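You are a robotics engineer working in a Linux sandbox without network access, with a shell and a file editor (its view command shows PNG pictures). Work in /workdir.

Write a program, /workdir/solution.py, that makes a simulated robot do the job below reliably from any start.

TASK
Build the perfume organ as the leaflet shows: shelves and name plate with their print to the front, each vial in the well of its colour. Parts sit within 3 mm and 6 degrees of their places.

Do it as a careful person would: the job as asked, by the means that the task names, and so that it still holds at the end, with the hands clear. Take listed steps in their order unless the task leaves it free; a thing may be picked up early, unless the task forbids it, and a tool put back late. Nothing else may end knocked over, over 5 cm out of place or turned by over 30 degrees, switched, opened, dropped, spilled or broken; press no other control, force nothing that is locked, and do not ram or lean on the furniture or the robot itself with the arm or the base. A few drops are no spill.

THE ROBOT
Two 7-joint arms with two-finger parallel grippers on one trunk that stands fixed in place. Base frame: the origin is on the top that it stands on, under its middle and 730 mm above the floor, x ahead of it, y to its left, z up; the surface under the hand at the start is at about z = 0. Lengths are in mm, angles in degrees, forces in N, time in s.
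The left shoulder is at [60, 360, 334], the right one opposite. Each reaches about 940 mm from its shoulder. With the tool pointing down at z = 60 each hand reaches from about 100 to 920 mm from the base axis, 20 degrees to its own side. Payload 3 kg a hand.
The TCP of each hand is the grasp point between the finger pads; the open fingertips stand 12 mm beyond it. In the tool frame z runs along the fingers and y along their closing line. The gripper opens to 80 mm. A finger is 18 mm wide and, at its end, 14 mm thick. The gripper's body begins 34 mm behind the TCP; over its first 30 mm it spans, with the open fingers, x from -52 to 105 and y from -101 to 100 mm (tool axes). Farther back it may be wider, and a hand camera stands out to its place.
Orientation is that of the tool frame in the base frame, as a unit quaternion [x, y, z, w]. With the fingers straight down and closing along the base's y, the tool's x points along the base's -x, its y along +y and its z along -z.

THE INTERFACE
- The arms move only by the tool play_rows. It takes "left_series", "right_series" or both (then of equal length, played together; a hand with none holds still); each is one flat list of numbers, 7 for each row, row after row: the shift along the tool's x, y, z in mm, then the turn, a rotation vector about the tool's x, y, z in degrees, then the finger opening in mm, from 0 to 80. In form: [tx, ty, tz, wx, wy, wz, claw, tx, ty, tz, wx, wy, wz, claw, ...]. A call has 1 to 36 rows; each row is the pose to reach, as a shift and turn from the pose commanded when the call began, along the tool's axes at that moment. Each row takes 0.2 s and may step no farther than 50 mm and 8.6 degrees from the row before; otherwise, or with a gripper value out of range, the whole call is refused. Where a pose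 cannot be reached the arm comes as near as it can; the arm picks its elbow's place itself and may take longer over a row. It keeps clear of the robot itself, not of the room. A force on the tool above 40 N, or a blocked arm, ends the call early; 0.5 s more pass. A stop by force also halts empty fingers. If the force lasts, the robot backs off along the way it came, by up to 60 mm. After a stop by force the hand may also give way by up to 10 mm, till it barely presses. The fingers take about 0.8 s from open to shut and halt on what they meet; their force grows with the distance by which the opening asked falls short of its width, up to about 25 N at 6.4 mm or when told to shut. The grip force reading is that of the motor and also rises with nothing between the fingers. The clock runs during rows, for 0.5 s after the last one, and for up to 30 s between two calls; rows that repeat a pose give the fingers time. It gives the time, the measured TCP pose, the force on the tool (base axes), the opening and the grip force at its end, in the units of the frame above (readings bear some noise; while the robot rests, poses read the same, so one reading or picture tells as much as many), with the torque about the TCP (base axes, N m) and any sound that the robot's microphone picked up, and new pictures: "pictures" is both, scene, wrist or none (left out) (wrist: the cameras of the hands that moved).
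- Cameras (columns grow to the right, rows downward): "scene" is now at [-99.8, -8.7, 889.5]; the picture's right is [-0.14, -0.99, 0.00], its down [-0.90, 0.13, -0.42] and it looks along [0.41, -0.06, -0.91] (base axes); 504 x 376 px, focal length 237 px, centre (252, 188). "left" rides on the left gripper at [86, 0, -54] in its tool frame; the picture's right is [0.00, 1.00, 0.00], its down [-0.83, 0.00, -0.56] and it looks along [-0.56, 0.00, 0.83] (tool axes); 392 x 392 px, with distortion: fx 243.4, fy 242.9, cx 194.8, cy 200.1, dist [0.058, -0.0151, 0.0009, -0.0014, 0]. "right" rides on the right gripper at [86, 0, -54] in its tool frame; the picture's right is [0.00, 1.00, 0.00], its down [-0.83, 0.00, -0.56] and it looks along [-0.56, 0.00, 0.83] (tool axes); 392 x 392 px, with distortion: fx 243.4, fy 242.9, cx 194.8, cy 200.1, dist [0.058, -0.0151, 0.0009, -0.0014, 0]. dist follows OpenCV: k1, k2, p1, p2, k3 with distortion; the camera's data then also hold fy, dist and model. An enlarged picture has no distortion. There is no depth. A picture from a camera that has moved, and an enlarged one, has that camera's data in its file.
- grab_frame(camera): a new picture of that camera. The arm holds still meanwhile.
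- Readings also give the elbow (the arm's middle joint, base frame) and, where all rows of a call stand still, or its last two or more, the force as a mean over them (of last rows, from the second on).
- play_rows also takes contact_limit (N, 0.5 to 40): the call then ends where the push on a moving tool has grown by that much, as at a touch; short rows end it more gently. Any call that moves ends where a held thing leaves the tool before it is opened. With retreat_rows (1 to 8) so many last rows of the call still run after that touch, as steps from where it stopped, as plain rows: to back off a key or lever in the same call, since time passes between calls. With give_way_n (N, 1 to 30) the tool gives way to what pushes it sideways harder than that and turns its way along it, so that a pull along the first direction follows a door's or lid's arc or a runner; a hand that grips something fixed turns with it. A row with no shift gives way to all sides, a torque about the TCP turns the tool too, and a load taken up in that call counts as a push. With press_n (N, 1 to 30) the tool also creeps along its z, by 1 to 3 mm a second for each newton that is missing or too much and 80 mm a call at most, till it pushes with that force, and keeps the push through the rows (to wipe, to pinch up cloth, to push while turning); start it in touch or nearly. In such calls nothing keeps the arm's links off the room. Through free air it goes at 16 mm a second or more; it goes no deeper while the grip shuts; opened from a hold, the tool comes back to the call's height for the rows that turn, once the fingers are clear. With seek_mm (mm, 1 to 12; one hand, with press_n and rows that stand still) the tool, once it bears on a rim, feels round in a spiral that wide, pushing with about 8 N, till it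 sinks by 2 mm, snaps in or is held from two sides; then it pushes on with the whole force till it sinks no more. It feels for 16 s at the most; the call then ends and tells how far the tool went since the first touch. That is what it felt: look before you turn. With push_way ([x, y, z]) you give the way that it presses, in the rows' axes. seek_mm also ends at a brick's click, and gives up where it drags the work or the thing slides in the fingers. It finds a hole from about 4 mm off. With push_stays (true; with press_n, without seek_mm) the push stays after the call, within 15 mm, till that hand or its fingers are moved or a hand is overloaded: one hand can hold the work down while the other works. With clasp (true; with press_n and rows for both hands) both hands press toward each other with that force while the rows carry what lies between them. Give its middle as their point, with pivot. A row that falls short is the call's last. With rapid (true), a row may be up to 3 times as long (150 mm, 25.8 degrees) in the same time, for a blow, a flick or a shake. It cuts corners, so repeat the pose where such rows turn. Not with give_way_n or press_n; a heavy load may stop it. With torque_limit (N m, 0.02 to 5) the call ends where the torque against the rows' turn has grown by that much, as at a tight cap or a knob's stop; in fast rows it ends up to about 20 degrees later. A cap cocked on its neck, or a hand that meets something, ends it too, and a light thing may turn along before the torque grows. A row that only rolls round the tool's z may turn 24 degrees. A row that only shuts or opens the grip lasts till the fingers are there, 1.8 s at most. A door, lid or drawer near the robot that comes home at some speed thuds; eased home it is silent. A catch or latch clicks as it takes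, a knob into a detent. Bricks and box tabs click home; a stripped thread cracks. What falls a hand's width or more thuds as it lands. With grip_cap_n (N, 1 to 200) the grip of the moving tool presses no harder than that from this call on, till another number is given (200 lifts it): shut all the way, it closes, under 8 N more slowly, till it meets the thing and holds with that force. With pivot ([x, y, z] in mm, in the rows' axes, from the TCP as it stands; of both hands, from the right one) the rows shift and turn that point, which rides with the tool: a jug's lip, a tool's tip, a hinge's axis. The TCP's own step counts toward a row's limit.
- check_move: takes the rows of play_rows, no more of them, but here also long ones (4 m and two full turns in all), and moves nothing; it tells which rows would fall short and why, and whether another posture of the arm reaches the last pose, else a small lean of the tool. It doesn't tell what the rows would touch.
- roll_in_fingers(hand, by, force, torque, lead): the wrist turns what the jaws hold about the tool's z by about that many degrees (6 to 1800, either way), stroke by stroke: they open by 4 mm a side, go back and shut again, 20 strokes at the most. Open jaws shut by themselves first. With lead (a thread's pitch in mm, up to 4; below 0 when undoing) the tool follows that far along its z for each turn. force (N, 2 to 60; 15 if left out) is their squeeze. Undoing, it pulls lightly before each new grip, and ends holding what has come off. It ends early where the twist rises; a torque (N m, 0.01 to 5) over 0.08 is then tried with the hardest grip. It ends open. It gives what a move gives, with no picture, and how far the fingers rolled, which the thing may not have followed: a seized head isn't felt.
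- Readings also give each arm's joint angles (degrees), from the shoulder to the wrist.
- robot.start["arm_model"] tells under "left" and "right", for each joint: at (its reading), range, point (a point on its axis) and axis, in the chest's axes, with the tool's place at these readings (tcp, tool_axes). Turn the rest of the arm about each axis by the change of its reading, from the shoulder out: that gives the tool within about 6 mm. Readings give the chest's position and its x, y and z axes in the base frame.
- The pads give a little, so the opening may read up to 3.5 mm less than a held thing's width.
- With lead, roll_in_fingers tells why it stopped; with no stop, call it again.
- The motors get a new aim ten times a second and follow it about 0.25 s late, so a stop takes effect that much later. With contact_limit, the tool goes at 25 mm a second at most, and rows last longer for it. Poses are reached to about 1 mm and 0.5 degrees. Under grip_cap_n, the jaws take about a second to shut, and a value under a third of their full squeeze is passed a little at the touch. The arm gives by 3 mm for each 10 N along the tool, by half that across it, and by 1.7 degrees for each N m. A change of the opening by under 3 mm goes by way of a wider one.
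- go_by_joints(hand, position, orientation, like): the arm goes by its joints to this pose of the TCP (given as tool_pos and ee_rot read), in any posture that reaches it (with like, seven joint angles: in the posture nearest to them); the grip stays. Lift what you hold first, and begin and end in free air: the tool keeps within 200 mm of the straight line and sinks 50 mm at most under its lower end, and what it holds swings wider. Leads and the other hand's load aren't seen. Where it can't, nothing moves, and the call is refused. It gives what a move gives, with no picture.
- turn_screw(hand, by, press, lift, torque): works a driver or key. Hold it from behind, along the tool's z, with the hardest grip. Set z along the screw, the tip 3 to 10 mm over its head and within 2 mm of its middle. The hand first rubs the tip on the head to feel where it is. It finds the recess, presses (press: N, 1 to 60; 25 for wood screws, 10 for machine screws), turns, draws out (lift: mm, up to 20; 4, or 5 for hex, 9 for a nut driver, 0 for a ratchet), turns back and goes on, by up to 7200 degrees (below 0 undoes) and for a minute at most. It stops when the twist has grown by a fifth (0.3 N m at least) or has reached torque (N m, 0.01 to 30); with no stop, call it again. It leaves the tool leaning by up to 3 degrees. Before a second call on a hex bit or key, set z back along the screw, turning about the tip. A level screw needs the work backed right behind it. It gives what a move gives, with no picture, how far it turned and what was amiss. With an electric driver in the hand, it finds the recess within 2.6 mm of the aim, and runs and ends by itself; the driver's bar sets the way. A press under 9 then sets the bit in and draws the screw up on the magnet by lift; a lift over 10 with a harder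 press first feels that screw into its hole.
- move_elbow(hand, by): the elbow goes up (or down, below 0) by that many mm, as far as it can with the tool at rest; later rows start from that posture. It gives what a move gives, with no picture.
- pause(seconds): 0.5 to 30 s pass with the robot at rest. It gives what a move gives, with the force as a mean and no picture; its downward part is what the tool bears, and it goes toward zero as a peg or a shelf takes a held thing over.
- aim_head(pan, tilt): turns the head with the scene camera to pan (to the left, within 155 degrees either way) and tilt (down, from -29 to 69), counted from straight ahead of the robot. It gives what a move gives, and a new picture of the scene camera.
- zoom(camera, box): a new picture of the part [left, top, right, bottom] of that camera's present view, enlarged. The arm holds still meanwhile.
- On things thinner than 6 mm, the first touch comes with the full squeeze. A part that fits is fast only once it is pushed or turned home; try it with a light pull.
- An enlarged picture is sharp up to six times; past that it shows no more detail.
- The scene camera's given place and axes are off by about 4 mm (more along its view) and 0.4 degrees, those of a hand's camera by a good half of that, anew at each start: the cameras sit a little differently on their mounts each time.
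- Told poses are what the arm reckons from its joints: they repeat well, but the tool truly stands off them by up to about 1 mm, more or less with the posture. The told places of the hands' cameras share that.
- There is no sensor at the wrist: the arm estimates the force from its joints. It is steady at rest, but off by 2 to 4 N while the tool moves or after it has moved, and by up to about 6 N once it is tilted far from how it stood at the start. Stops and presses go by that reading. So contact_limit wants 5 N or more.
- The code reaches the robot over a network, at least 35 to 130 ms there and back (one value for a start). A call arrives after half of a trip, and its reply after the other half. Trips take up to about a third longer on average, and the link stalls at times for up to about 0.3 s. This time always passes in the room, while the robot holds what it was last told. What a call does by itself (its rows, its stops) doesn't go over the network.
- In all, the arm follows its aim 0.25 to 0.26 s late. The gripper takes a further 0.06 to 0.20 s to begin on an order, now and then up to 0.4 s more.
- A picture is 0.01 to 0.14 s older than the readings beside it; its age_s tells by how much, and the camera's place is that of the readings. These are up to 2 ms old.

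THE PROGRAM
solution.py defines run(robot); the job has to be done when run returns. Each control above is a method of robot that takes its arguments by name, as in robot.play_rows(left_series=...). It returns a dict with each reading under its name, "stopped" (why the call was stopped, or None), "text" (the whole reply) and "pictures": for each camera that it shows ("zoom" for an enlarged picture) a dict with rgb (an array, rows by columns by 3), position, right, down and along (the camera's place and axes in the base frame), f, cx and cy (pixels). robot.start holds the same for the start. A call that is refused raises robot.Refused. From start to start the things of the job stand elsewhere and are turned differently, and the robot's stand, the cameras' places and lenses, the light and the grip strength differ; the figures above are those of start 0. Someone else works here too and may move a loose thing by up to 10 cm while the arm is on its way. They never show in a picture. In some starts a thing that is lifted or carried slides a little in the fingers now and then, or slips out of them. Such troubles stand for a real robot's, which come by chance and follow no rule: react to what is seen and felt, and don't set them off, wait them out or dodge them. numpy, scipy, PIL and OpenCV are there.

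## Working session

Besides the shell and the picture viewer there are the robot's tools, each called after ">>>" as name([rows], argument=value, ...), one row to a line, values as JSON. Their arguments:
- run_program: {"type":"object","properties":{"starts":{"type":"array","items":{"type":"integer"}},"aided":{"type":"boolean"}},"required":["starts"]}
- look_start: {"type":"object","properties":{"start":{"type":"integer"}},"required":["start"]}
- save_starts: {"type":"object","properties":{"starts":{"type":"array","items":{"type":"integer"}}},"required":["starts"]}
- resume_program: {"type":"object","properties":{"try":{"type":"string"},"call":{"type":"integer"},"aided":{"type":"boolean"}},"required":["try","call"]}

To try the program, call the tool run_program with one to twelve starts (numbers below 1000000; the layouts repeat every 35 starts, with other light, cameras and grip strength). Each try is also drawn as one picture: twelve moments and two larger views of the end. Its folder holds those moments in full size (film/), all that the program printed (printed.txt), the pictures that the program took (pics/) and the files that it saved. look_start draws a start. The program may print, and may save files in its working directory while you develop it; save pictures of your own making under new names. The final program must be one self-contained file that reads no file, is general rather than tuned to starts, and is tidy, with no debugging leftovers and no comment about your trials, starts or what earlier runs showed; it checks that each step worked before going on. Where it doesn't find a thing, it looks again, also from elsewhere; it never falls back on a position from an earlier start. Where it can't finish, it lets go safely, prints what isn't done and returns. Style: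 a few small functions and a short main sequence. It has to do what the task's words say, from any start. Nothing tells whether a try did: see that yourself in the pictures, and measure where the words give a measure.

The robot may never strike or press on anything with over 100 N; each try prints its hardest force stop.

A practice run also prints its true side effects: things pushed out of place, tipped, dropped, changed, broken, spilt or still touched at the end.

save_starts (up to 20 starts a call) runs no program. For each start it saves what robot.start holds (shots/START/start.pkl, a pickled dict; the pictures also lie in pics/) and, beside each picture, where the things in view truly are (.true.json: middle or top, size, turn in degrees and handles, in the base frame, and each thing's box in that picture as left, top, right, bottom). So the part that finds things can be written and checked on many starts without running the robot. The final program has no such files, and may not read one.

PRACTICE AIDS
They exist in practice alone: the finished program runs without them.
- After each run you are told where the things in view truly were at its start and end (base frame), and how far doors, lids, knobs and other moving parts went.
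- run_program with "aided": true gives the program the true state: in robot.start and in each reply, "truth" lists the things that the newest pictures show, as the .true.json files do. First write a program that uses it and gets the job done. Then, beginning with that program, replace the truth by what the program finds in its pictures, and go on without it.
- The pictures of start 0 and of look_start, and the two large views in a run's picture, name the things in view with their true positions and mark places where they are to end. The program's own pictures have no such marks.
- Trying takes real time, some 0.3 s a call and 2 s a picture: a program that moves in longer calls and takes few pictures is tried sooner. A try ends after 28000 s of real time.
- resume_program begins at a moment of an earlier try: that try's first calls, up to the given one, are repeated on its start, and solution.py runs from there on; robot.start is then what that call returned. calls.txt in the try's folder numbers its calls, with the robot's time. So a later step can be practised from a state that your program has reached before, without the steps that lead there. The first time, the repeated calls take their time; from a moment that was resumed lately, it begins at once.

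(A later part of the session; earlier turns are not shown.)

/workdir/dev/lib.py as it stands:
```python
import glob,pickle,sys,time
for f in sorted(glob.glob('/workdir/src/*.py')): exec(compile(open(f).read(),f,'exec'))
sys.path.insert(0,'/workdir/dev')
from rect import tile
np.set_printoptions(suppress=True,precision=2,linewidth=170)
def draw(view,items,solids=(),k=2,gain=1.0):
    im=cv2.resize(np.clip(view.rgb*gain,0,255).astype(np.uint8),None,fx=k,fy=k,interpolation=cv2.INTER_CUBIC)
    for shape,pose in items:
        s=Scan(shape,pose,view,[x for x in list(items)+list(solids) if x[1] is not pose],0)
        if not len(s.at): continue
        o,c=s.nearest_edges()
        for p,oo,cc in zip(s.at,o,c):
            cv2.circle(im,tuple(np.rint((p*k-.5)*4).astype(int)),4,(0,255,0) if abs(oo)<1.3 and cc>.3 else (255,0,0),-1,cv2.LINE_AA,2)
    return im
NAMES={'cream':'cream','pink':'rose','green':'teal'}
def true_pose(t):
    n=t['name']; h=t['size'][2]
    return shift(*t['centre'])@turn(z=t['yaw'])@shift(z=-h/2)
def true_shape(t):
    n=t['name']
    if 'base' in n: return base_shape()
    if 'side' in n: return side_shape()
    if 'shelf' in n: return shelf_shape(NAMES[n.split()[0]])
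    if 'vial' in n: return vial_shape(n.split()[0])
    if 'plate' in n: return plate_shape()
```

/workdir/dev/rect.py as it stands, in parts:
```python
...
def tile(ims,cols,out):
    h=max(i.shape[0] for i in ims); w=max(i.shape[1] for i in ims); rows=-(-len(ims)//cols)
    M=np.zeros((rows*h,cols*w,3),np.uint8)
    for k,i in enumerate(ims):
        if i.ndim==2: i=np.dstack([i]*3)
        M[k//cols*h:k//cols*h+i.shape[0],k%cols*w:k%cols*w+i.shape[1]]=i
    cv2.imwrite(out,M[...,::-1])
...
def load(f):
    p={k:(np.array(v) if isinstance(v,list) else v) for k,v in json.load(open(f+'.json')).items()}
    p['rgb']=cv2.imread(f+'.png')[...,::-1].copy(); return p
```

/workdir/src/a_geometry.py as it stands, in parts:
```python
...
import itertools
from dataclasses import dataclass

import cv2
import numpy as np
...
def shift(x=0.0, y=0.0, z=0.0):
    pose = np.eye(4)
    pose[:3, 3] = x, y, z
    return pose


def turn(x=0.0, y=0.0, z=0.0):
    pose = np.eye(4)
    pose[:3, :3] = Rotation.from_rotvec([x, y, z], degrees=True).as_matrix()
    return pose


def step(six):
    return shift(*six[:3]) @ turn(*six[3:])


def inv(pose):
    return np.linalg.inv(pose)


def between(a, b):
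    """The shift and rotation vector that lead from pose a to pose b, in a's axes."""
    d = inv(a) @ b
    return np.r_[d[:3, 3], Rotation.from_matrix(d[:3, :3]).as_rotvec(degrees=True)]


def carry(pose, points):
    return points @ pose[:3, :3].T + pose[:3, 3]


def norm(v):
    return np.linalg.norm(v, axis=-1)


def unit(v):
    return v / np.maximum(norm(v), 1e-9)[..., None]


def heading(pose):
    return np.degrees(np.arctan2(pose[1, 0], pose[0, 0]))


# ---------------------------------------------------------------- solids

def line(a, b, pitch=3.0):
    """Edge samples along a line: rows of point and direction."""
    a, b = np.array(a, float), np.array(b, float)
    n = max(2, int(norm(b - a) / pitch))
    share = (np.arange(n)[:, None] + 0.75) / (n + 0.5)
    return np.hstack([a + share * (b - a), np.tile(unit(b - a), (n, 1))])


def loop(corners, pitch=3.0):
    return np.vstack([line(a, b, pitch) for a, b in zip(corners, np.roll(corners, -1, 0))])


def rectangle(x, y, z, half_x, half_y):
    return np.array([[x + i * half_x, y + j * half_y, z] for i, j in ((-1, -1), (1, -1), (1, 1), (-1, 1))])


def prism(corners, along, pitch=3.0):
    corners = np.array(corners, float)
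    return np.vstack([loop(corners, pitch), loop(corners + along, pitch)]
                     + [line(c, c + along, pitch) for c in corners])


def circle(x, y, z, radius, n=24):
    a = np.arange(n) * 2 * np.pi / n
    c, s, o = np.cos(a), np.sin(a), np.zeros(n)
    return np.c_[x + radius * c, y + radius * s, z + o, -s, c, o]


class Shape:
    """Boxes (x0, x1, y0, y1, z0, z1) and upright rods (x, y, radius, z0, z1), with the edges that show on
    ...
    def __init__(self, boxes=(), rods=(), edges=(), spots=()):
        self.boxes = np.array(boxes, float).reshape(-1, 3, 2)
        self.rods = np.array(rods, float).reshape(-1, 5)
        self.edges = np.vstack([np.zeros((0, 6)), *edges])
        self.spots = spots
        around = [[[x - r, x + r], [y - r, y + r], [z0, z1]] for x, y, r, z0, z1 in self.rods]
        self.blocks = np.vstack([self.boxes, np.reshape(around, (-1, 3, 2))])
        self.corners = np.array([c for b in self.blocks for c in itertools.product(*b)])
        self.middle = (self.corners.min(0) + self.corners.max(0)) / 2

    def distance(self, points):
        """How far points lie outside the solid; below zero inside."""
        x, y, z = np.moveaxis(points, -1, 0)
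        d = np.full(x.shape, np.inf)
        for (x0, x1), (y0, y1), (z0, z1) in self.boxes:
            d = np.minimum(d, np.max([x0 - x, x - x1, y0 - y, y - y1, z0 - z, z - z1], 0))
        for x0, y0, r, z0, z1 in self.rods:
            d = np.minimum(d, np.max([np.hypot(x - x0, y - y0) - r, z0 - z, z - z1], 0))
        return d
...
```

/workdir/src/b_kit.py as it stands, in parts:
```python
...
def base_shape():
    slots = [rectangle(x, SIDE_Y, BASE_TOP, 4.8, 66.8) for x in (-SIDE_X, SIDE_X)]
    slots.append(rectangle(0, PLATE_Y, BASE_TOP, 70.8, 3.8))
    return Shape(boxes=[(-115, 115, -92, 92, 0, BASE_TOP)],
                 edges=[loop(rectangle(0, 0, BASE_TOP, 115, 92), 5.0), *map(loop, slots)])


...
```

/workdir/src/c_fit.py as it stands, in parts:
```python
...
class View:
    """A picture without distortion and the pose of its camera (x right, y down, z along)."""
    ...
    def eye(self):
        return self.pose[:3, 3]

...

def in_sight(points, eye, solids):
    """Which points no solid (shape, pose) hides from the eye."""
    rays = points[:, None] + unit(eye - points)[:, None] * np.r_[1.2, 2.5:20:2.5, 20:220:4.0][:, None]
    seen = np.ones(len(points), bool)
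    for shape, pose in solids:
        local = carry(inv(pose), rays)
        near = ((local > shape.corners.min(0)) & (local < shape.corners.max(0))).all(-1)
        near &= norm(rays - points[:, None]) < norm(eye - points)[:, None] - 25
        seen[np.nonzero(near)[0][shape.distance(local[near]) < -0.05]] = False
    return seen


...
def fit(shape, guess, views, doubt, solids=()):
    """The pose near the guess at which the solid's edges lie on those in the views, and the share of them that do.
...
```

View /workdir/start0/pics/000_scene.png

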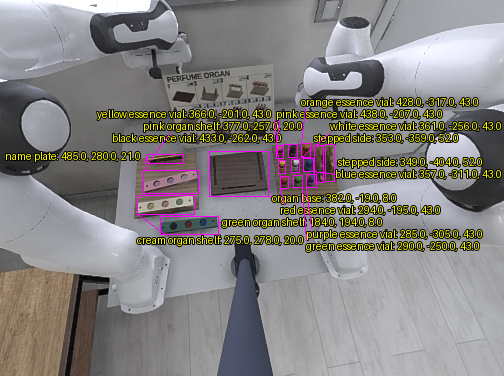

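```bash
cd /workdir && cat > dev/t2.py <<'E'
from lib import *
ims=[]
for k in (3,4,5,6):
    S=pickle.load(open(f'/workdir/runs/010_start{k}/S.pkl','rb'))
    ims+= [p['rgb'] for p in S['survey']]
tile(ims,2,'/workdir/dev/m.png')
for t in S['truth']: print(t)
print({k:v for k,v in S['survey'][0].items() if k!='rgb'})
E
cd dev && python3 t2.py; ls ../runs/010_start3 ../runs/010_start3/*
```

```text
{'name': 'organ base', 'centre': [211.0, 8.0, 8.0], 'size': [230.0, 184.0, 16.0], 'yaw': -82.0, 'tilt': 0, 'foot_top_z': [0.0, 16.0]}
{'name': 'stepped side', 'centre': [355.0, -333.0, 52.0], 'size': [8.0, 132.0, 96.0], 'yaw': -88.0, 'tilt': 0, 'foot_top_z': [4.0, 100.0]}
{'name': 'stepped side', 'centre': [357.0, -379.0, 52.0], 'size': [8.0, 132.0, 96.0], 'yaw': -88.0, 'tilt': 0, 'foot_top_z': [4.0, 100.0]}
{'name': 'green organ shelf', 'centre': [328.0, 299.0, 20.0], 'size': [216.0, 42.0, 16.0], 'yaw': -81.0, 'tilt': 0, 'foot_top_z': [12.0, 28.0]}
{'name': 'black essence vial', 'centre': [423.0, -227.0, 43.0], 'size': [27.0, 27.0, 68.0], 'yaw': -88.0, 'tilt': 0, 'foot_top_z': [9.0, 77.0]}
{'name': 'red essence vial', 'centre': [277.0, -178.0, 43.0], 'size': [27.0, 27.0, 68.0], 'yaw': -88.0, 'tilt': 0, 'foot_top_z': [9.0, 77.0]}
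{'name': 'blue essence vial', 'centre': [353.0, -285.0, 43.0], 'size': [27.0, 27.0, 68.0], 'yaw': -88.0, 'tilt': 0, 'foot_top_z': [9.0, 77.0]}
{'name': 'pink organ shelf', 'centre': [390.0, 348.0, 20.0], 'size': [216.0, 42.0, 16.0], 'yaw': -86.0, 'tilt': 0, 'foot_top_z': [12.0, 28.0]}
{'name': 'pink essence vial', 'centre': [421.0, -172.0, 43.0], 'size': [27.0, 27.0, 68.0], 'yaw': -88.0, 'tilt': 0, 'foot_top_z': [9.0, 77.0]}
{'name': 'purple essence vial', 'centre': [281.0, -288.0, 43.0], 'size': [27.0, 27.0, 68.0], 'yaw': -88.0, 'tilt': 0, 'foot_top_z': [9.0, 77.0]}
{'name': 'white essence vial', 'centre': [351.0, -230.0, 43.0], 'size': [27.0, 27.0, 68.0], 'yaw': -88.0, 'tilt': 0, 'foot_top_z': [9.0, 77.0]}
{'name': 'cream organ shelf', 'centre': [259.0, 288.0, 20.0], 'size': [216.0, 42.0, 16.0], 'yaw': -81.0, 'tilt': 0, 'foot_top_z': [12.0, 28.0]}
{'name': 'yellow essence vial', 'centre': [349.0, -175.0, 43.0], 'size': [27.0, 27.0, 68.0], 'yaw': -88.0, 'tilt': 0, 'foot_top_z': [9.0, 77.0]}
{'name': 'orange essence vial', 'centre': [425.0, -282.0, 43.0], 'size': [27.0, 27.0, 68.0], 'yaw': -88.0, 'tilt': 0, 'foot_top_z': [9.0, 77.0]}
{'name': 'green essence vial', 'centre': [279.0, -233.0, 43.0], 'size': [27.0, 27.0, 68.0], 'yaw': -88.0, 'tilt': 0, 'foot_top_z': [9.0, 77.0]}
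{'name': 'name plate', 'centre': [467.0, 321.0, 21.0], 'size': [140.0, 6.0, 34.0], 'yaw': -81.0, 'tilt': 0, 'foot_top_z': [4.0, 38.0]}
{'position': array([-96.4,   0.2, 892. ]), 'right': array([ 0., -1.,  0.]), 'down': array([-0.89, -0.  , -0.45]), 'along': array([ 0.45,  0.  , -0.89]), 'f': 671.4, 'cx': 410.4, 'cy': 178.2, 'age_s': 0.027}
../runs/010_start3/S.pkl
../runs/010_start3/calls.txt
../runs/010_start3/film.png
../runs/010_start3/printed.txt
../runs/010_start3/solution.py

../runs/010_start3:
S.pkl
calls.txt
film
film.png
pics
printed.txt
solution.py

../runs/010_start3/film:
00_0s.png
01_0s.png
02_6s.png
03_6s.png
04_6s.png
05_8s.png
06_8s.png
07_13s.png
08_13s.png
09_13s.png
10_17s.png
11_17s.png

../runs/010_start3/pics:
000_left.json
000_left.png
000_right.json
000_right.png
000_scene.json
000_scene.png
004_scene.json
004_scene.png
005_zoom.json
005_zoom.png
006_zoom.json
006_zoom.png
010_left.json
010_left.png
011_left.json
011_left.png
012_zoom.json
012_zoom.png
```

View /workdir/dev/m.png

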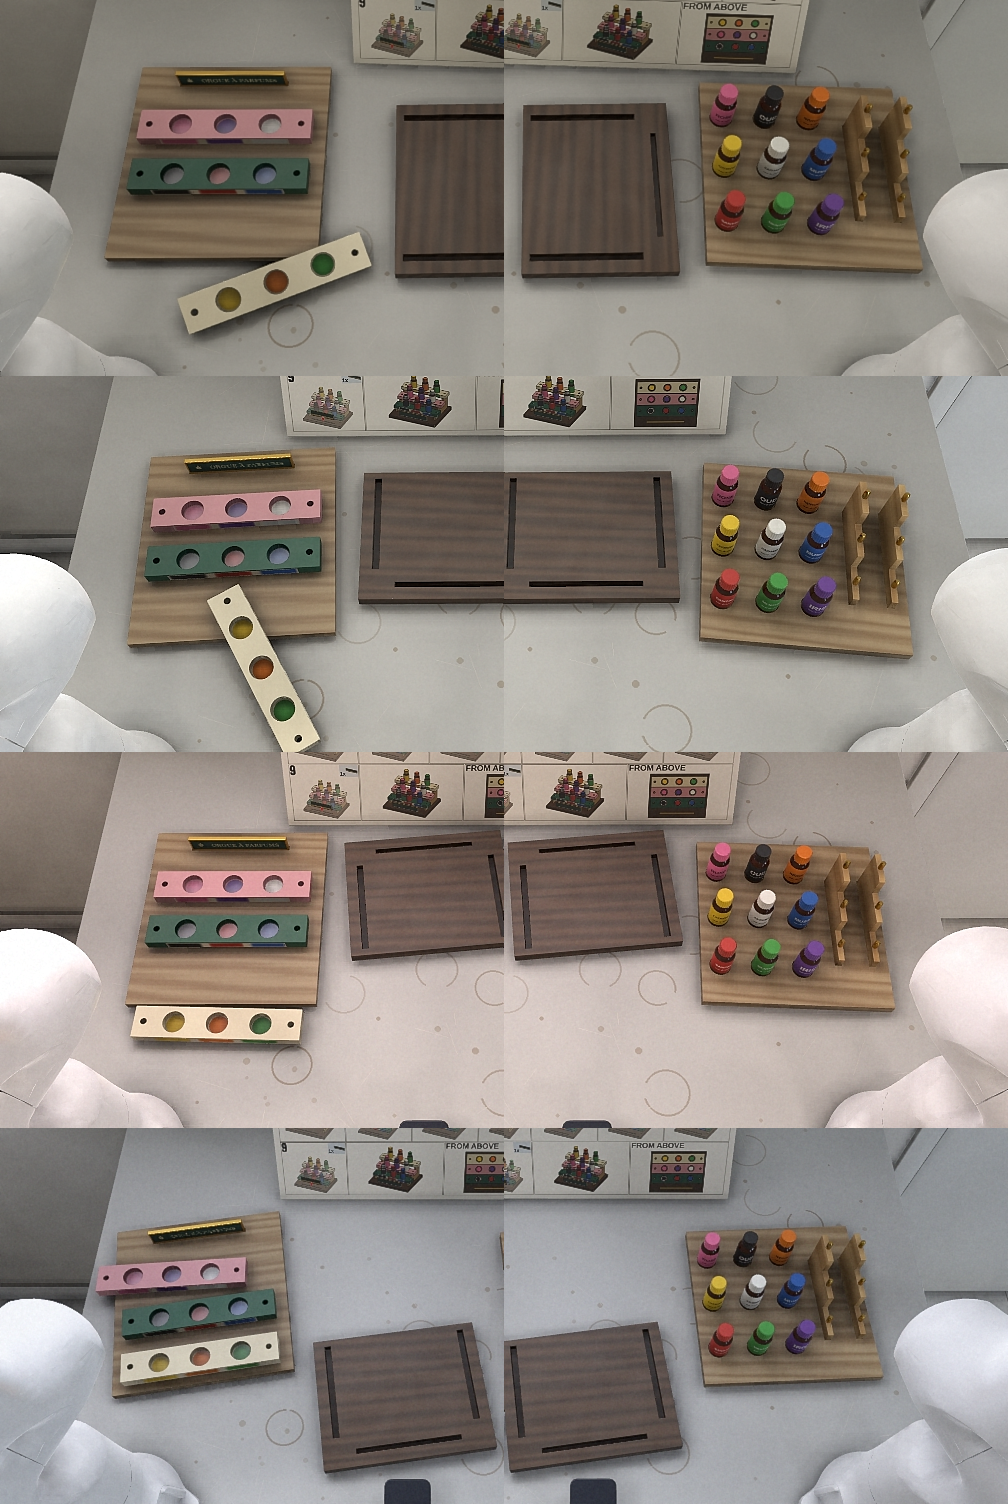

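```bash
cd /workdir && cat > dev/t3.py <<'E'
from lib import *
ims=[]
for k in (3,4,5,6):
    S=pickle.load(open(f'/workdir/runs/010_start{k}/S.pkl','rb'))
    ims+= [np.clip(p['rgb']*1.5,0,255).astype(np.uint8) for p in S['left']]
tile(ims,3,'/workdir/dev/m.png')
np.set_printoptions(precision=5)
for p in S['left']: print({k:v for k,v in p.items() if k!='rgb'})
st=pickle.load(open('/workdir/shots/0/start.pkl','rb')); print(st.keys()); print(st['arm_model']['left']); print(st['text'][:1500])
E
cd dev && python3 t3.py
```

```text
{'position': array([135.2,   8.1, 225. ]), 'right': array([-0.0025,  1.    ,  0.0018]), 'down': array([0.8278, 0.0011, 0.5611]), 'along': array([ 0.5611,  0.0029, -0.8278]), 'f': 243.4, 'cx': 194.8, 'cy': 200.1, 'fy': 242.9, 'dist': array([ 0.058 , -0.0151,  0.0009, -0.0014,  0.    ]), 'model': 'radial', 'age_s': 0.025, 'tcp': array([221. ,   8.2, 170.4]), 'quat': array([-0.002,  1.   ,  0.   ,  0.   ]), 'gap': 75.9}
{'position': array([135.2,   8.1, 224.9]), 'right': array([-0.0025,  1.    ,  0.0018]), 'down': array([0.8278, 0.0011, 0.5611]), 'along': array([ 0.5611,  0.0029, -0.8278]), 'f': 243.4, 'cx': 194.8, 'cy': 200.1, 'fy': 242.9, 'dist': array([ 0.058 , -0.0151,  0.0009, -0.0014,  0.    ]), 'model': 'radial', 'age_s': 0.051, 'tcp': array([221. ,   8.2, 170.3]), 'quat': array([-0.002,  1.   ,  0.   ,  0.   ]), 'gap': 16.5}
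{'position': array([135.2,   8.1, 224.9]), 'right': array([-0.0026,  1.    ,  0.0018]), 'down': array([0.8278, 0.0011, 0.5611]), 'along': array([ 0.5611,  0.0029, -0.8278]), 'f': 600.8, 'cx': 195.1, 'cy': -73.4, 'age_s': 0.031, 'tcp': array([221. ,   8.2, 170.3]), 'quat': array([-0.002,  1.   ,  0.   ,  0.   ]), 'gap': 16.5}
dict_keys(['stopped', 'text', 'clock', 'left_tool_pos', 'left_ee_rot', 'left_ft_force', 'left_moment', 'left_finger_gap', 'left_gripper_force', 'left_joint angles', 'left_elbow', 'right_tool_pos', 'right_ee_rot', 'right_ft_force', 'right_moment', 'right_finger_gap', 'right_gripper_force', 'right_joint angles', 'right_elbow', 'chest position', 'chest axes', 'head pan, tilt', 'pictures', 'arm_model'])
{'at': [13.27, 7.25, 4.67, 108.81, -0.65, 63.95, 18.2], 'range': [[-164.0, 164.0], [-99.0, 99.0], [-164.0, 164.0], [6.0, 174.0], [-164.0, 164.0], [-33.0, 179.0], [-209.0, 119.0]], 'point': [[60.0, 360.0, 0.0], [60.0, 360.0, 0.0], [98.8, 350.8, 313.5], [176.7, 325.6, 303.1], [539.2, 207.5, 208.7], [539.2, 207.5, 208.7], [622.8, 180.0, 101.7]], 'axis': [[0.0, 0.0, -1.0], [0.2295, 0.9733, 0.0], [-0.1228, 0.029, -0.992], [0.3073, 0.9516, -0.0103], [-0.8536, 0.2804, 0.4389], [0.3121, 0.9501, 0.0], [-0.0003, 0.0001, 1.0]], 'slides': [False, False, False, False, False, False, False], 'tcp': [622.8, 180.0, 1.7], 'tool_axes': [[-1.0, -0.0003, -0.0003], [-0.0003, 1.0, -0.0001], [0.0003, -0.0001, -1.0]]}
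clock: 0.0
left_tool_pos: [622.7, 180.3, 335.8]
left_ee_rot: [0.0, 1.0, 0.0, 0.0]
left_ft_force: [0.0, 0.0, 0.0]
left_moment: [0.0, 0.0, 0.0]
left_finger_gap: 79.9
left_gripper_force: 0.0
left_joint angles: [13.3, 7.3, 4.7, 108.8, -0.7, 63.9, 18.2]
left_elbow: [177.1, 326.0, 636.9]
right_tool_pos: [447.8, -334.9, 265.7]
right_ee_rot: [-0.001, 1.0, 0.0, 0.0]
right_ft_force: [0.0, 0.0, 0.0]
right_moment: [0.0, 0.0, 0.0]
right_finger_gap: 79.9
right_gripper_force: 0.1
right_joint angles: [1.1, -22.8, 2.6, 152.9, 1.3, 49.8, 2.6]
right_elbow: [14.0, -356.9, 657.2]
chest position: [-0.0, 0.0, 334.1]
chest axes: [[1.0, 0.0004, 0.0], [-0.0004, 1.0, 0.0], [0.0, 0.0, 1.0]]
head pan, tilt: [-8.2, 65.3]
```

View /workdir/dev/m.png

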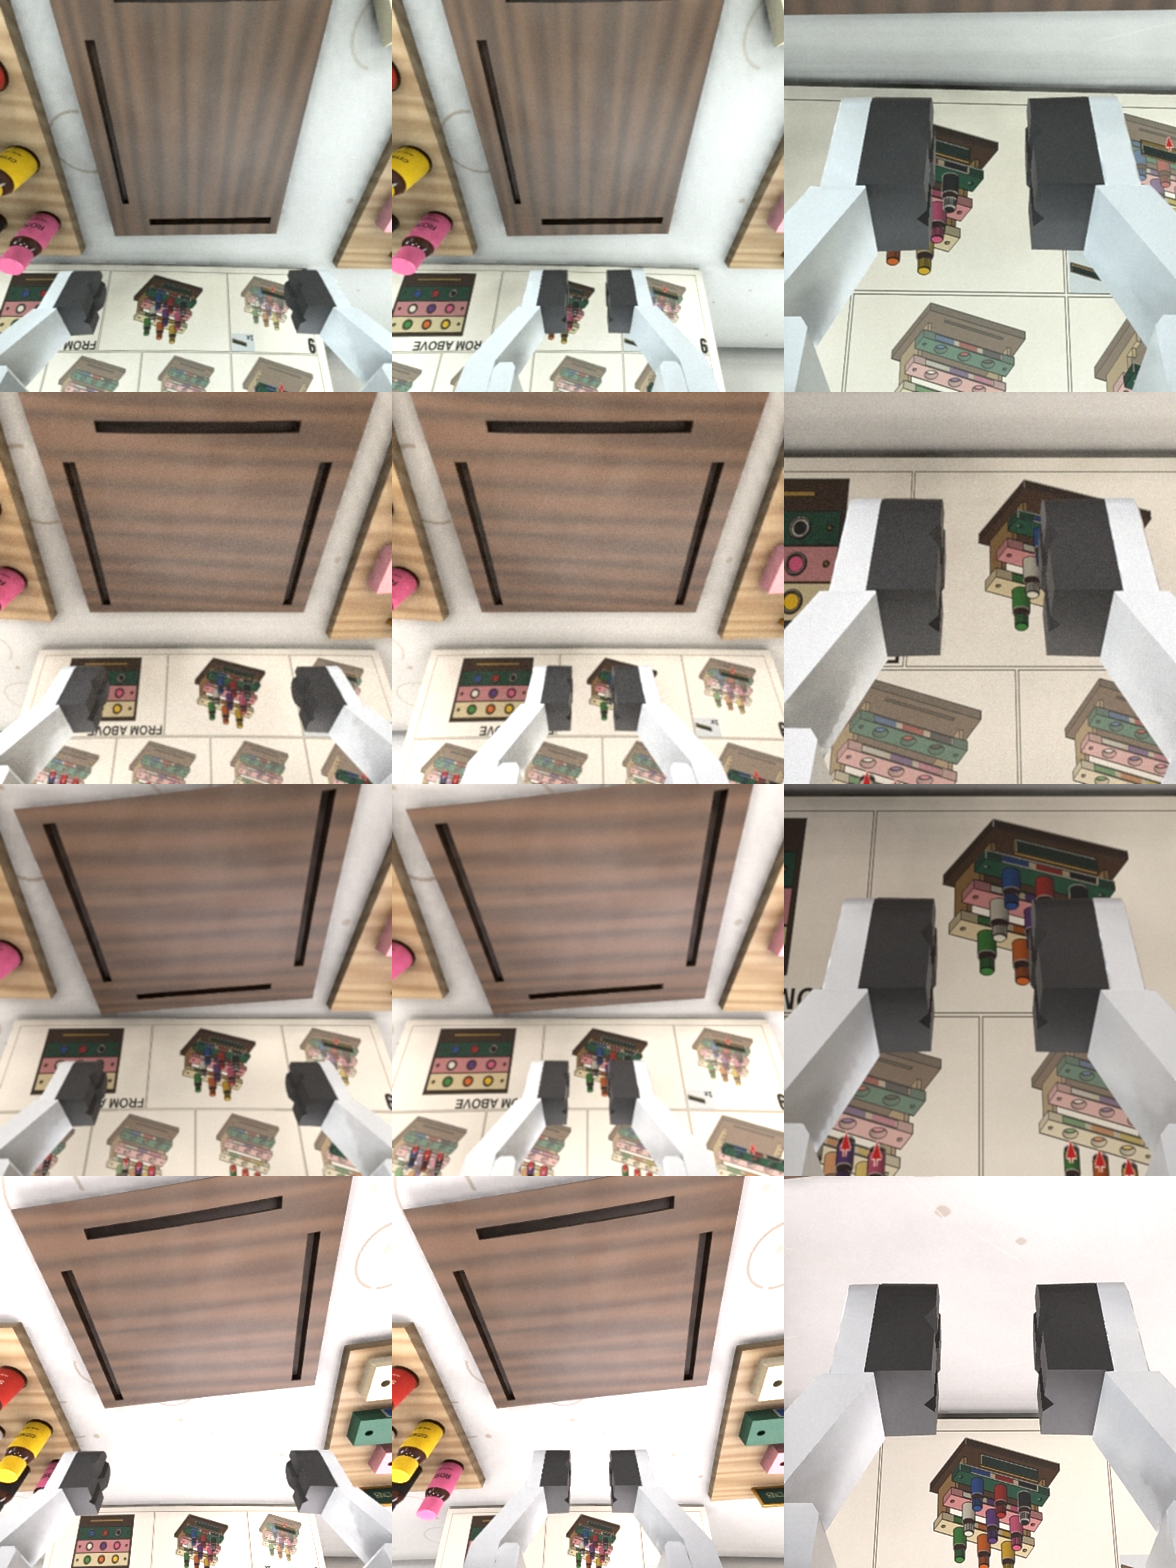

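```bash
cd /workdir && grep -h -A12 -i "check" runs/00[6-9]_start0/printed.txt | cut -c1-400 | head -60; grep -h "check_move" runs/00*/solution.py | head; cat runs/010_start3/calls.txt | cut -c1-200
```

```text
    r=robot.check_move(right_series=[0,0,150,0,0,0,40]); print(r['text'])
    r=robot.check_move(right_series=[0,0,150,0,0,0,40]); print(r['text'],r.keys())
    r=robot.check_move(right_series=[0,0,150,0,0,0,40]); print(r['text'])
                r=robot.check_move(right_series=[*t,0,0,0,40,*t2,0,0,0,40]); print(yaw,P,r['text'])
                t=robot.check_move(right_series=[float(v) for v in rows])['text']
1 3.4 s go_by_joints
2 6.4 s go_by_joints
3 7.6 s aim_head
4 7.8 s zoom
5 7.9 s zoom
6 10.9 s go_by_joints
7 13.0 s go_by_joints
8 14.4 s play_rows
9 16.5 s play_rows
10 16.6 s zoom
```

```bash
cd /workdir && head -c 3500 runs/006_start0/printed.txt; echo ......; head -c 1500 runs/009_start0/printed.txt
```

```text
left [330, 560, 450] [-35. -41.  -1. 139.  -1.  82. -36.] -> 2.1 [329.8 560.4 450.1] [-34.5, -40.8, -1.5, 138.6, -1.1, 82.1, -35.6] None
right [330, -560, 450] [-35. -41.  -1. 139.  -1.  82. -36.] -> 3.9 [ 330.1 -560.   450.1] [-34.6, -40.8, -1.5, 138.6, -0.9, 82.1, -35.7] None
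clock: 2.1
left_tool_pos: [329.8, 560.4, 450.1]
left_ee_rot: [0.001, 1.0, 0.002, 0.001]
left_ft_force: [0.0, 0.8, 0.2]
left_moment: [0.13, 0.03, -0.04]
left_finger_gap: 79.9
left_gripper_force: 0.1
left_joint angles: [-34.5, -40.8, -1.5, 138.6, -1.1, 82.1, -35.6]
left_elbow: [-60.2, 280.0, 626.9]
right_tool_pos: [447.8, -334.8, 265.6]
right_ee_rot: [-0.001, 1.0, 0.0, 0.0]
right_ft_force: [2.0, 1.0, 0.6]
right_moment: [-0.16, 0.28, -0.05]
right_finger_gap: 79.9
right_gripper_force: 0.0
right_joint angles: [1.1, -22.8, 2.7, 152.9, 1.3, 49.8, 2.6]
right_elbow: [14.0, -356.9, 657.2]
chest position: [-0.1, 0.0, 334.1]
chest axes: [[1.0, 0.0002, 0.0], [-0.0002, 1.0, 0.0], [0.0, 0.0, 1.0]]
head pan, tilt: [-8.2, 65.3]
left [160, 690, 450] [-70. -39.  -2. 137.  -1.  82. -12.] -> 12.2 [159.4 690.1 449.9] [-68.2, -39.2, -3.7, 137.4, -2.5, 81.7, -10.6] None
right [160, -690, 450] [-70. -39.  -2. 137.  -1.  82. -12.] -> 13.9 [ 159.5 -690.   450.4] [-68.3, -39.0, -3.7, 137.2, -2.3, 82.0, -10.8] None
refused it found no way there; nothing moved
every row is in reach
refused it found no way there; nothing moved
every row is in reach dict_keys(['stopped', 'text', 'every row is in reach', 'truth', 'pictures'])
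refused it found no way there; nothing moved
every row is in reach
right [382, -19, 120] [ 46.  10.   0. 144.  -0.  27.  47.] -> 18.3 [381.4 -18.5 119.3] [43.1, 9.6, 3.5, 143.6, -0.6, 26.9, 47.3] None
right -> [382. -19.  35.] at [382.7 -19.9  35.8] gap 79.9 f [0.9 0.4 0.5] q [44.0, 23.3, 2.0, 141.6, -3.0, 15.0, 48.9] 
right -> [382. -19.  20.] at [383.3 -19.1  28.4] gap 79.9 f [1.2 1.2 1.9] q [44.2, 24.6, 1.8, 141.1, -3.1, 14.2, 49.0] stopped in row 2 (right hand): the force on the tool changed by as much as was asked; the commanded pose now lies on the row's line, as far along as the tool got
clock: 20.9
left_tool_pos: [160.0, 690.1, 450.1]
left_ee_rot: [-0.501, 0.866, 0.0, -0.001]
left_ft_force: [-2.1, 1.1, 0.0]
left_moment: [-0.04, -0.11, 0.1]
left_finger_gap: 79.9
left_gripper_force: 0.1
left_joint angles: [-68.1, -39.1, -3.7, 137.4, -2.5, 81.7, -10.6]
left_elbow: [5.0, 236.2, 630.9]
right_tool_pos: [383.3, -19.1, 28.4]
right_ee_rot: [0.002, 1.0, 0.001, 0.001]
right_ft_force: [1.2, 1.2, 1.9]
right_moment: [-0.18, 0.15, 0.11]
right_finger_gap: 79.9
right_gripper_force: 0.1
right_joint angles: [44.2, 24.6, 1.8, 141.1, -3.1, 14.2, 49.0]
right_elbow: [206.1, -214.0, 586.9]
right joints allow a turn about the tool's z of: [120.0, -300.0]
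chest position: [-0.0, 0.0, 334.1]
chest axes: [[1.0, 0.0, 0.0], [0.0, 1.0, 0.0], [0.0, 0.0, 1.0]]
head pan, tilt: [0.0, 62.9]
stopped in row 2 (right hand): the force on the tool changed by as much as was asked; the commanded pose now lies on the row's line, as far along as the tool got
clock: 22.4
left_tool_pos: [160.0, 690.1, 450.1]
left_ee_rot: [-0.501, 0.866, 0.0, -0.001]
left_ft_force: [-2.0, 1.4, 0.5]
left_moment: [-0.15, -0.26, 0.12]
left_finger_gap: 79.9
left_gripper_force: 0.0
left_joint angles: [-68.1, -39.1, -3.7, 137.4, -2.5, 81.7, -10.6]
left_elbow: [5.0, 236.2, 630.9]
right_tool_pos: [373.2, -18.5, 28.5]
right_ee_rot: [-0.001, 1.0, -0.002, 0.003]
right_ft_force: [1.7, -0.2, 1.3]
right_moment: [0.13, 0.25, 0.06]
right_finger_g......
left [200, 760, 420] [-68. -25.  -2. 131.  -1.  74. -10.] -> 3.1 [199.8 759.8 419.6] [-65.9, -24.7, -4.2, 131.0, -1.7, 73.4, -9.3] None
right [382, -19, 200] [ 45.  -2.   2. 142.   0.  39.  47.] -> 5.2 [381.7 -18.3 200.1] [39.6, -1.5, 7.2, 142.3, 0.2, 39.2, 46.4] None
right [400.  80. 170.] [ 52.  14.   0. 126.  -0.  40.  52.] -> 6.5 [399.8  79.9 169.7] [51.0, 14.5, 1.3, 125.7, -0.6, 39.9, 52.6] None
(array([-0.2, -0.1, -0.3]), array([-0.11,  0.11,  0.11]))
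corr (array([0.7, 0.5, 0.3]), array([ 0.11, -0.11,  0.11]))
corr (array([-0.3, -0.7,  0.1]), array([ 0.11, -0.11, -0.34]))
corr (array([-0.1,  0.8, -0.1]), array([ 0.11, -0.11,  0.11]))
corr (array([-0.1, -0.5,  0. ]), array([-0.34,  0.  ,  0.11]))
pause (array([-0.1, -0.3,  0. ]), array([-0.34,  0.  ,  0.11]))
down (array([-0.2, -0.2,  0.3]), array([-0.34,  0.  ,  0.11])) [2.1 0.3 1.2]
down (array([-0.4, -0.1,  0.5]), array([-0.34,  0.  ,  0.11])) [0.6 1.7 0.1]
down (array([-0.4, -0.3,  0.2]), array([-0.34,  0.  ,  0.11])) [0.7 0.6 0.8]
down (array([-0.7, -0.5,  0.3]), array([-0.34,  0.  ,  0.11])) [ 0.1 -0.2  0.2]
x.3 (array([-0.7, -0.5,  0.4]), array([-0.34,  0.  ,  0.11])) [0.2 0.1 0.2]
x.3 (array([-0.7, -0.5,  0.4]), array([-0.34,  0.  ,  0.11])) [-0.2 -0.2  0.2]
x.3 (array([-0.7, -0.5,  0.4]), array([-0.34,  0.  ,  0.11])) [0.1 0.  0.3]
x.3 (array([-1.6, -0.2,  0.2]), array([-0.34,  0.  ,  0.11])) [0.3 0.6 0.2]
right [330. -60. 160.] [  47.   -6.    1.  155.    0.   30. -122.] -> 23.6 [330.2 -60.2 160.4] [43.4, -5.9,
```

```bash
cd /workdir && python3 - <<'E'
import re
s=open('src/a_geometry.py').read()
s=s.replace('''def heading(pose):
    return np.degrees(np.arctan2(pose[1, 0], pose[0, 0]))
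''','''def heading(pose):
    return np.degrees(np.arctan2(pose[1, 0], pose[0, 0]))


def wrap(angle):
    return (angle + 180) % 360 - 180


def downward(yaw):
    """The tool pointing down, its camera on the side that yaw tells."""
    return turn(z=yaw) @ turn(x=180)


def straight(a, b, pitch=30.0, twist=7.0):
    """The poses on the straight way from a to b, a left out."""
    six = between(a, b)
    n = int(max(norm(six[:3]) / pitch, norm(six[3:]) / twist)) + 1
    return [a @ step(six * k / n) for k in range(1, n + 1)]
''')
s=s.replace('''        self.middle = (self.corners.min(0) + self.corners.max(0)) / 2
''','''        self.middle = (self.corners.min(0) + self.corners.max(0)) / 2

    @cached_property
    def wire(self):
        """Points along the edges of the solid's boxes and round its rods."""
        cages = [prism(rectangle(*b[:2].mean(1), b[2, 0], *np.ptp(b[:2], axis=1) / 2), (0, 0, np.ptp(b[2])), 6.0)
                 for b in self.boxes]
        rings = [circle(x, y, z, r, 16) for x, y, r, z0, z1 in self.rods for z in np.linspace(z0, z1, 4)]
        return np.vstack(cages + rings)[:, :3]
''')
s=s.replace("from dataclasses import dataclass\n","from dataclasses import dataclass\nfrom functools import cached_property, lru_cache\n")
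s+='''

def clearance(shape, pose, solids, enough=30.0):
    """The least gap between a solid and the other solids (shape, pose)."""
    least, box = enough, carry(pose, shape.corners)
    for other, place in solids:
        other_box = carry(place, other.corners)
        if max(*(box.min(0) - other_box.max(0)), *(other_box.min(0) - box.max(0))) < least:
            seen_from_other = inv(place) @ pose
            least = min(least, other.distance(carry(seen_from_other, shape.wire)).min(),
                        shape.distance(carry(inv(seen_from_other), other.wire)).min())
    return least
'''
open('src/a_geometry.py','w').write(s)
E
cat > src/e_arm.py <<'E'


# ---------------------------------------------------------------- the arms

class Trouble(Exception):
    """A step did not go as planned."""


@lru_cache(maxsize=None)
def hand_shape(gap):
    """The hand in the tool's frame, with its fingers, body, motor, camera and wrist."""
    g = gap / 2
    finger = [(-9, 9, g, g + 14.5, -6, 12), (-10, 10, g + 5, g + 20, -14, -6), (-10.5, 10.5, g + 5, g + 26, -34, -14)]
    other = [(x0, x1, -y1, -y0, z0, z1) for x0, x1, y0, y1, z0, z1 in finger]
    return Shape(boxes=finger + other + [(-19, 19, -95, 95, -45, -34), (-22, 22, -101, 101, -110, -45),
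                                         (-52, -22, -17, 17, -82, -45), (72, 108, -22, 22, -84, -48),
                                         (22, 80, -12, 12, -105, -65)], rods=[(0, 0, 46, -300, -95)])


def pad_shape(gap):
    pads = [rectangle(0, y, -6, 8.75, 4.75) for y in (-gap / 2 - 4.75, gap / 2 + 4.75)]
    return Shape(boxes=[(-8.75, 8.75, p[0, 1], p[2, 1], -6, 12) for p in pads],
                 edges=[prism(p, (0, 0, 18), 0.7) for p in pads])


class Chain:
    """The joints of an arm, to tell beforehand how freely it reaches a pose."""

    def __init__(self, start, name):
        model = start["arm_model"][name]
        self.at = np.radians(model["at"])
        self.low, self.high = np.radians(model["range"]).T
        self.points, self.axes = np.add(model["point"], start["chest position"]), unit(np.array(model["axis"]))
        self.tool = shift(*np.add(model["tcp"], start["chest position"]))
        self.tool[:3, :3] = np.transpose(model["tool_axes"])

    def forward(self, joints):
        """The tool's pose and how it moves with each joint."""
        links = [np.eye(4)]
        for point, spin in zip(self.points, Rotation.from_rotvec(self.axes * (joints - self.at)[:, None]).as_matrix()):
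            link = shift(*(point - spin @ point))
            link[:3, :3] = spin
            links.append(links[-1] @ link)
        pose, links = links[-1] @ self.tool, np.array(links[:-1])
        points, axes = (np.einsum("kij,kj->ki", links[:, :3, :3], v) for v in (self.points, self.axes))
        return pose, np.vstack([np.cross(axes, pose[:3, 3] - points - links[:, :3, 3]).T / 300, axes.T])

    def solve(self, goal, joints, rounds):
        """The joints for the goal, and how far (degrees) they stay from their limits; below zero if out of reach."""
        for k in range(rounds):
            pose, slopes = self.forward(joints)
            miss = np.r_[(goal - pose)[:3, 3] / 300, Rotation.from_matrix(goal[:3, :3] @ pose[:3, :3].T).as_rotvec()]
            back = slopes.T @ np.linalg.inv(slopes @ slopes.T + 1e-4 * np.eye(6))
            urge = 0.02 / np.maximum(self.high - joints, 0.05) ** 2 - 0.02 / np.maximum(joints - self.low, 0.05) ** 2
            urge = np.clip(urge + joints * [0, 0, 0.1, 0, 0.2, 0, 0], -0.2, 0.2) * (k < rounds - 3)
            change = back @ miss - urge + back @ slopes @ urge
            joints = np.clip(joints + change / max(1, 2 * np.abs(change).max()), self.low, self.high)
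        margin = np.degrees(np.minimum(joints - self.low, self.high - joints).min())
        return joints, margin if norm(miss) < 0.005 else -300 * norm(miss)

    def posture(self, goal):
        x, y, _ = goal[:3, 3] - self.points[0]
        seeds = [np.r_[np.arctan2(y, x) * self.axes[0, 2], np.radians([10, 0, 130, 0, 40, roll])] for roll in (-150, 60)]
        return max((self.solve(goal, seed, 24) for seed in seeds), key=lambda found: found[1])

    def ease_along(self, poses, joints):
        least = np.inf
        for pose in poses:
            joints, margin = self.solve(pose, joints, 6)
            least = min(least, margin)
        return least

    def arc(self, a, b, laps):
        """Poses from a to b round the shoulder, with the tool turning by so many laps more than it has to."""
        (ra, wa), (rb, wb) = ((np.hypot(x, y), np.arctan2(y, x)) for x, y, _ in (p[:3, 3] - self.points[0] for p in (a, b)))
        yaw = wrap(heading(b) - heading(a)) + 360 * laps
        lean = between(a, turn(z=-yaw) @ b)[3:]
        n = int(max(np.hypot(np.hypot(ra - rb, max(ra, rb) * (wa - wb)), (a - b)[2, 3]) / 45, (abs(yaw) + norm(lean)) / 8)) + 1
        poses = []
        for t in np.arange(1, n + 1) / n:
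            r, w, z = np.array([ra, wa, a[2, 3]]) * (1 - t) + np.array([rb, wb, b[2, 3]]) * t
            poses.append(turn(z=yaw * t) @ a @ turn(*lean * t))
            poses[-1][:3, 3] = *(self.points[0, :2] + [r * np.cos(w), r * np.sin(w)]), z
        return poses


class Arm:
    def __init__(self, robot, name):
        self.robot, self.name, self.chain = robot, name, Chain(robot.start, name)
        self.read(robot.start)
        self.aim, self.opening = self.pose, 80.0
        self.camera = Camera(robot, name, robot.start["pictures"][name])
        self.mount = inv(self.pose) @ self.camera.whole.pose
        outward = np.sign(self.chain.points[0, 1])
        self.rest = shift(220, 800 * outward, 420) @ downward(180 + 60 * outward)

    def read(self, reply):
        self.pose = shift(*reply[self.name + "_tool_pos"])
        self.pose[:3, :3] = Rotation.from_quat(reply[self.name + "_ee_rot"]).as_matrix()
        self.gap, self.force = reply[self.name + "_finger_gap"], np.array(reply[self.name + "_ft_force"])
        self.joints = np.radians(reply[self.name + "_joint angles"])

    def rows(self, poses):
        return {self.name + "_series": [float(v) for pose in poses for v in (*between(self.aim, pose), self.opening)]}

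    def play(self, poses, opening=None, **options):
        """Runs through the poses; returns why it stopped early, if it did."""
        self.opening = self.opening if opening is None else opening
        while poses:
            n = len(list(itertools.takewhile(lambda p: norm(between(self.aim, p)[3:]) < 160, poses[:36])))
            reply = self.robot.play_rows(**self.rows(poses[:n]), **options)
            self.read(reply)
            self.aim, poses = poses[n - 1], poses[n:]
            if reply["stopped"] or "press_n" in options or norm(between(self.aim, self.pose)) > 4:
                self.aim = self.pose
                return reply["stopped"] or "off its aim"
        return None

    def glide(self, goal, pitch=30.0, **options):
        return self.play(straight(self.aim, goal, pitch, pitch / 4.3) + [goal], **options)

    def grip(self, opening):
        self.play([self.aim] * 2, opening)

    def reaches(self, poses):
        poses = poses[:-1][::len(poses) // 30 + 1] + poses[-1:]
        return "every row is in reach" in self.robot.check_move(**self.rows(poses))["text"]

    def look(self, points):
        return self.camera.enlarge(self.pose @ self.mount, points)

    def calibrate(self):
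        """Finds how the camera truly sits on the hand, from where the finger pads show."""
        self.grip(70.0)
        pads = pad_shape(self.gap)
        views = [self.look(carry(self.pose, c * 1.1)) for c in np.split(pads.corners, 2)]
        seen, share = fit(pads, self.pose, views, spread(2.5, 0.3))
        if share > 0.4:
            self.camera.correction = inv(views[0].pose) @ self.pose @ inv(seen) @ views[0].pose
E
python3 - <<'E'
s=open('/workdir/src/c_fit.py').read()
s=s.replace('''def in_sight(''','''class Camera:
    def __init__(self, robot, name, picture):
        self.robot, self.name, self.whole, self.correction = robot, name, View(picture), np.eye(4)

    def enlarge(self, pose, points, margin=14):
        """A new picture of the part of the view that holds the points, the camera being at about that pose."""
        self.whole.pose, size = pose, self.whole.size
        pixels = np.clip(self.whole.pixels(points), 0, size)
        half = size * np.clip(((np.ptp(pixels, axis=0) / 2 + margin) / size).max(), 1 / 12, 0.5)
        middle = np.clip((pixels.min(0) + pixels.max(0)) / 2, half, size - half)
        reply = self.robot.zoom(camera=self.name, box=[float(v) for v in (*(middle - half), *(middle + half))])
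        view = View(reply["pictures"]["zoom"])
        view.pose = view.pose @ self.correction
        return view


def spread(shifts, turns):
    """The covariance of a pose whose shifts and turns are in doubt by that much."""
    return np.diag(np.r_[np.ones(3) * shifts, np.ones(3) * turns] ** 2)


def in_sight(''')
open('/workdir/src/c_fit.py','w').write(s)
E
cat > dev/build.py <<'E'
import sys,glob
s=''.join(open(f).read() for f in sorted(glob.glob('/workdir/src/*.py')))
for f in sys.argv[1:]: s+='\n\n'+open('/workdir/dev/'+f).read()
open('/workdir/solution.py','w').write(s)
compile(s,'solution.py','exec'); print(len(s.split('\n')),'lines')
E
cat > dev/m_cal.py <<'E'
import pickle
np.set_printoptions(suppress=True,precision=2,linewidth=170)
def go(arm,goal):
    best=max((arm.chain.arc(arm.aim,goal,l) for l in (0,1,-1)),key=lambda p:min(15,arm.chain.ease_along(p,arm.joints))-len(p)*.01)
    print(arm.name,len(best),round(arm.chain.ease_along(best,arm.joints),1),arm.reaches(best),arm.play(best+best[-1:]),between(arm.aim,arm.pose))
def run(robot):
    arms=[Arm(robot,n) for n in('left','right')]
    b=[t for t in robot.start['truth'] if t['name']=='organ base'][0]
    B=shift(*b['centre'][:2])@turn(z=b['yaw'])
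    S={'base':B}
    for a in arms: go(a,a.rest)
    for a in arms:
        go(a,shift(400,a.rest[1,3]*.3,300)@downward(180))
        a.grip(70.); pads=pad_shape(a.gap)
        S[a.name]=dict(gap=a.gap,tool=a.pose,pads=[a.look(carry(a.pose,c*1.1)) for c in np.split(pads.corners,2)],views=[])
        for yaw,z in((180,190),(130,150),(0,190),(230,130)):
            g=shift(*B[:2,3],z)@downward(yaw)@shift(x=30)
            go(a,g); S[a.name]['views'].append(a.look(carry(B,base_shape().corners)))
        go(a,shift(400,a.rest[1,3]*.3,300)@downward(180)); go(a,a.rest)
    for n in('left','right'):
        for k in('pads','views'): S[n][k]=[v.__dict__ for v in S[n][k]]
    pickle.dump(S,open('S.pkl','wb'))
E
python3 dev/build.py m_cal.py
```

```text
504 lines
```

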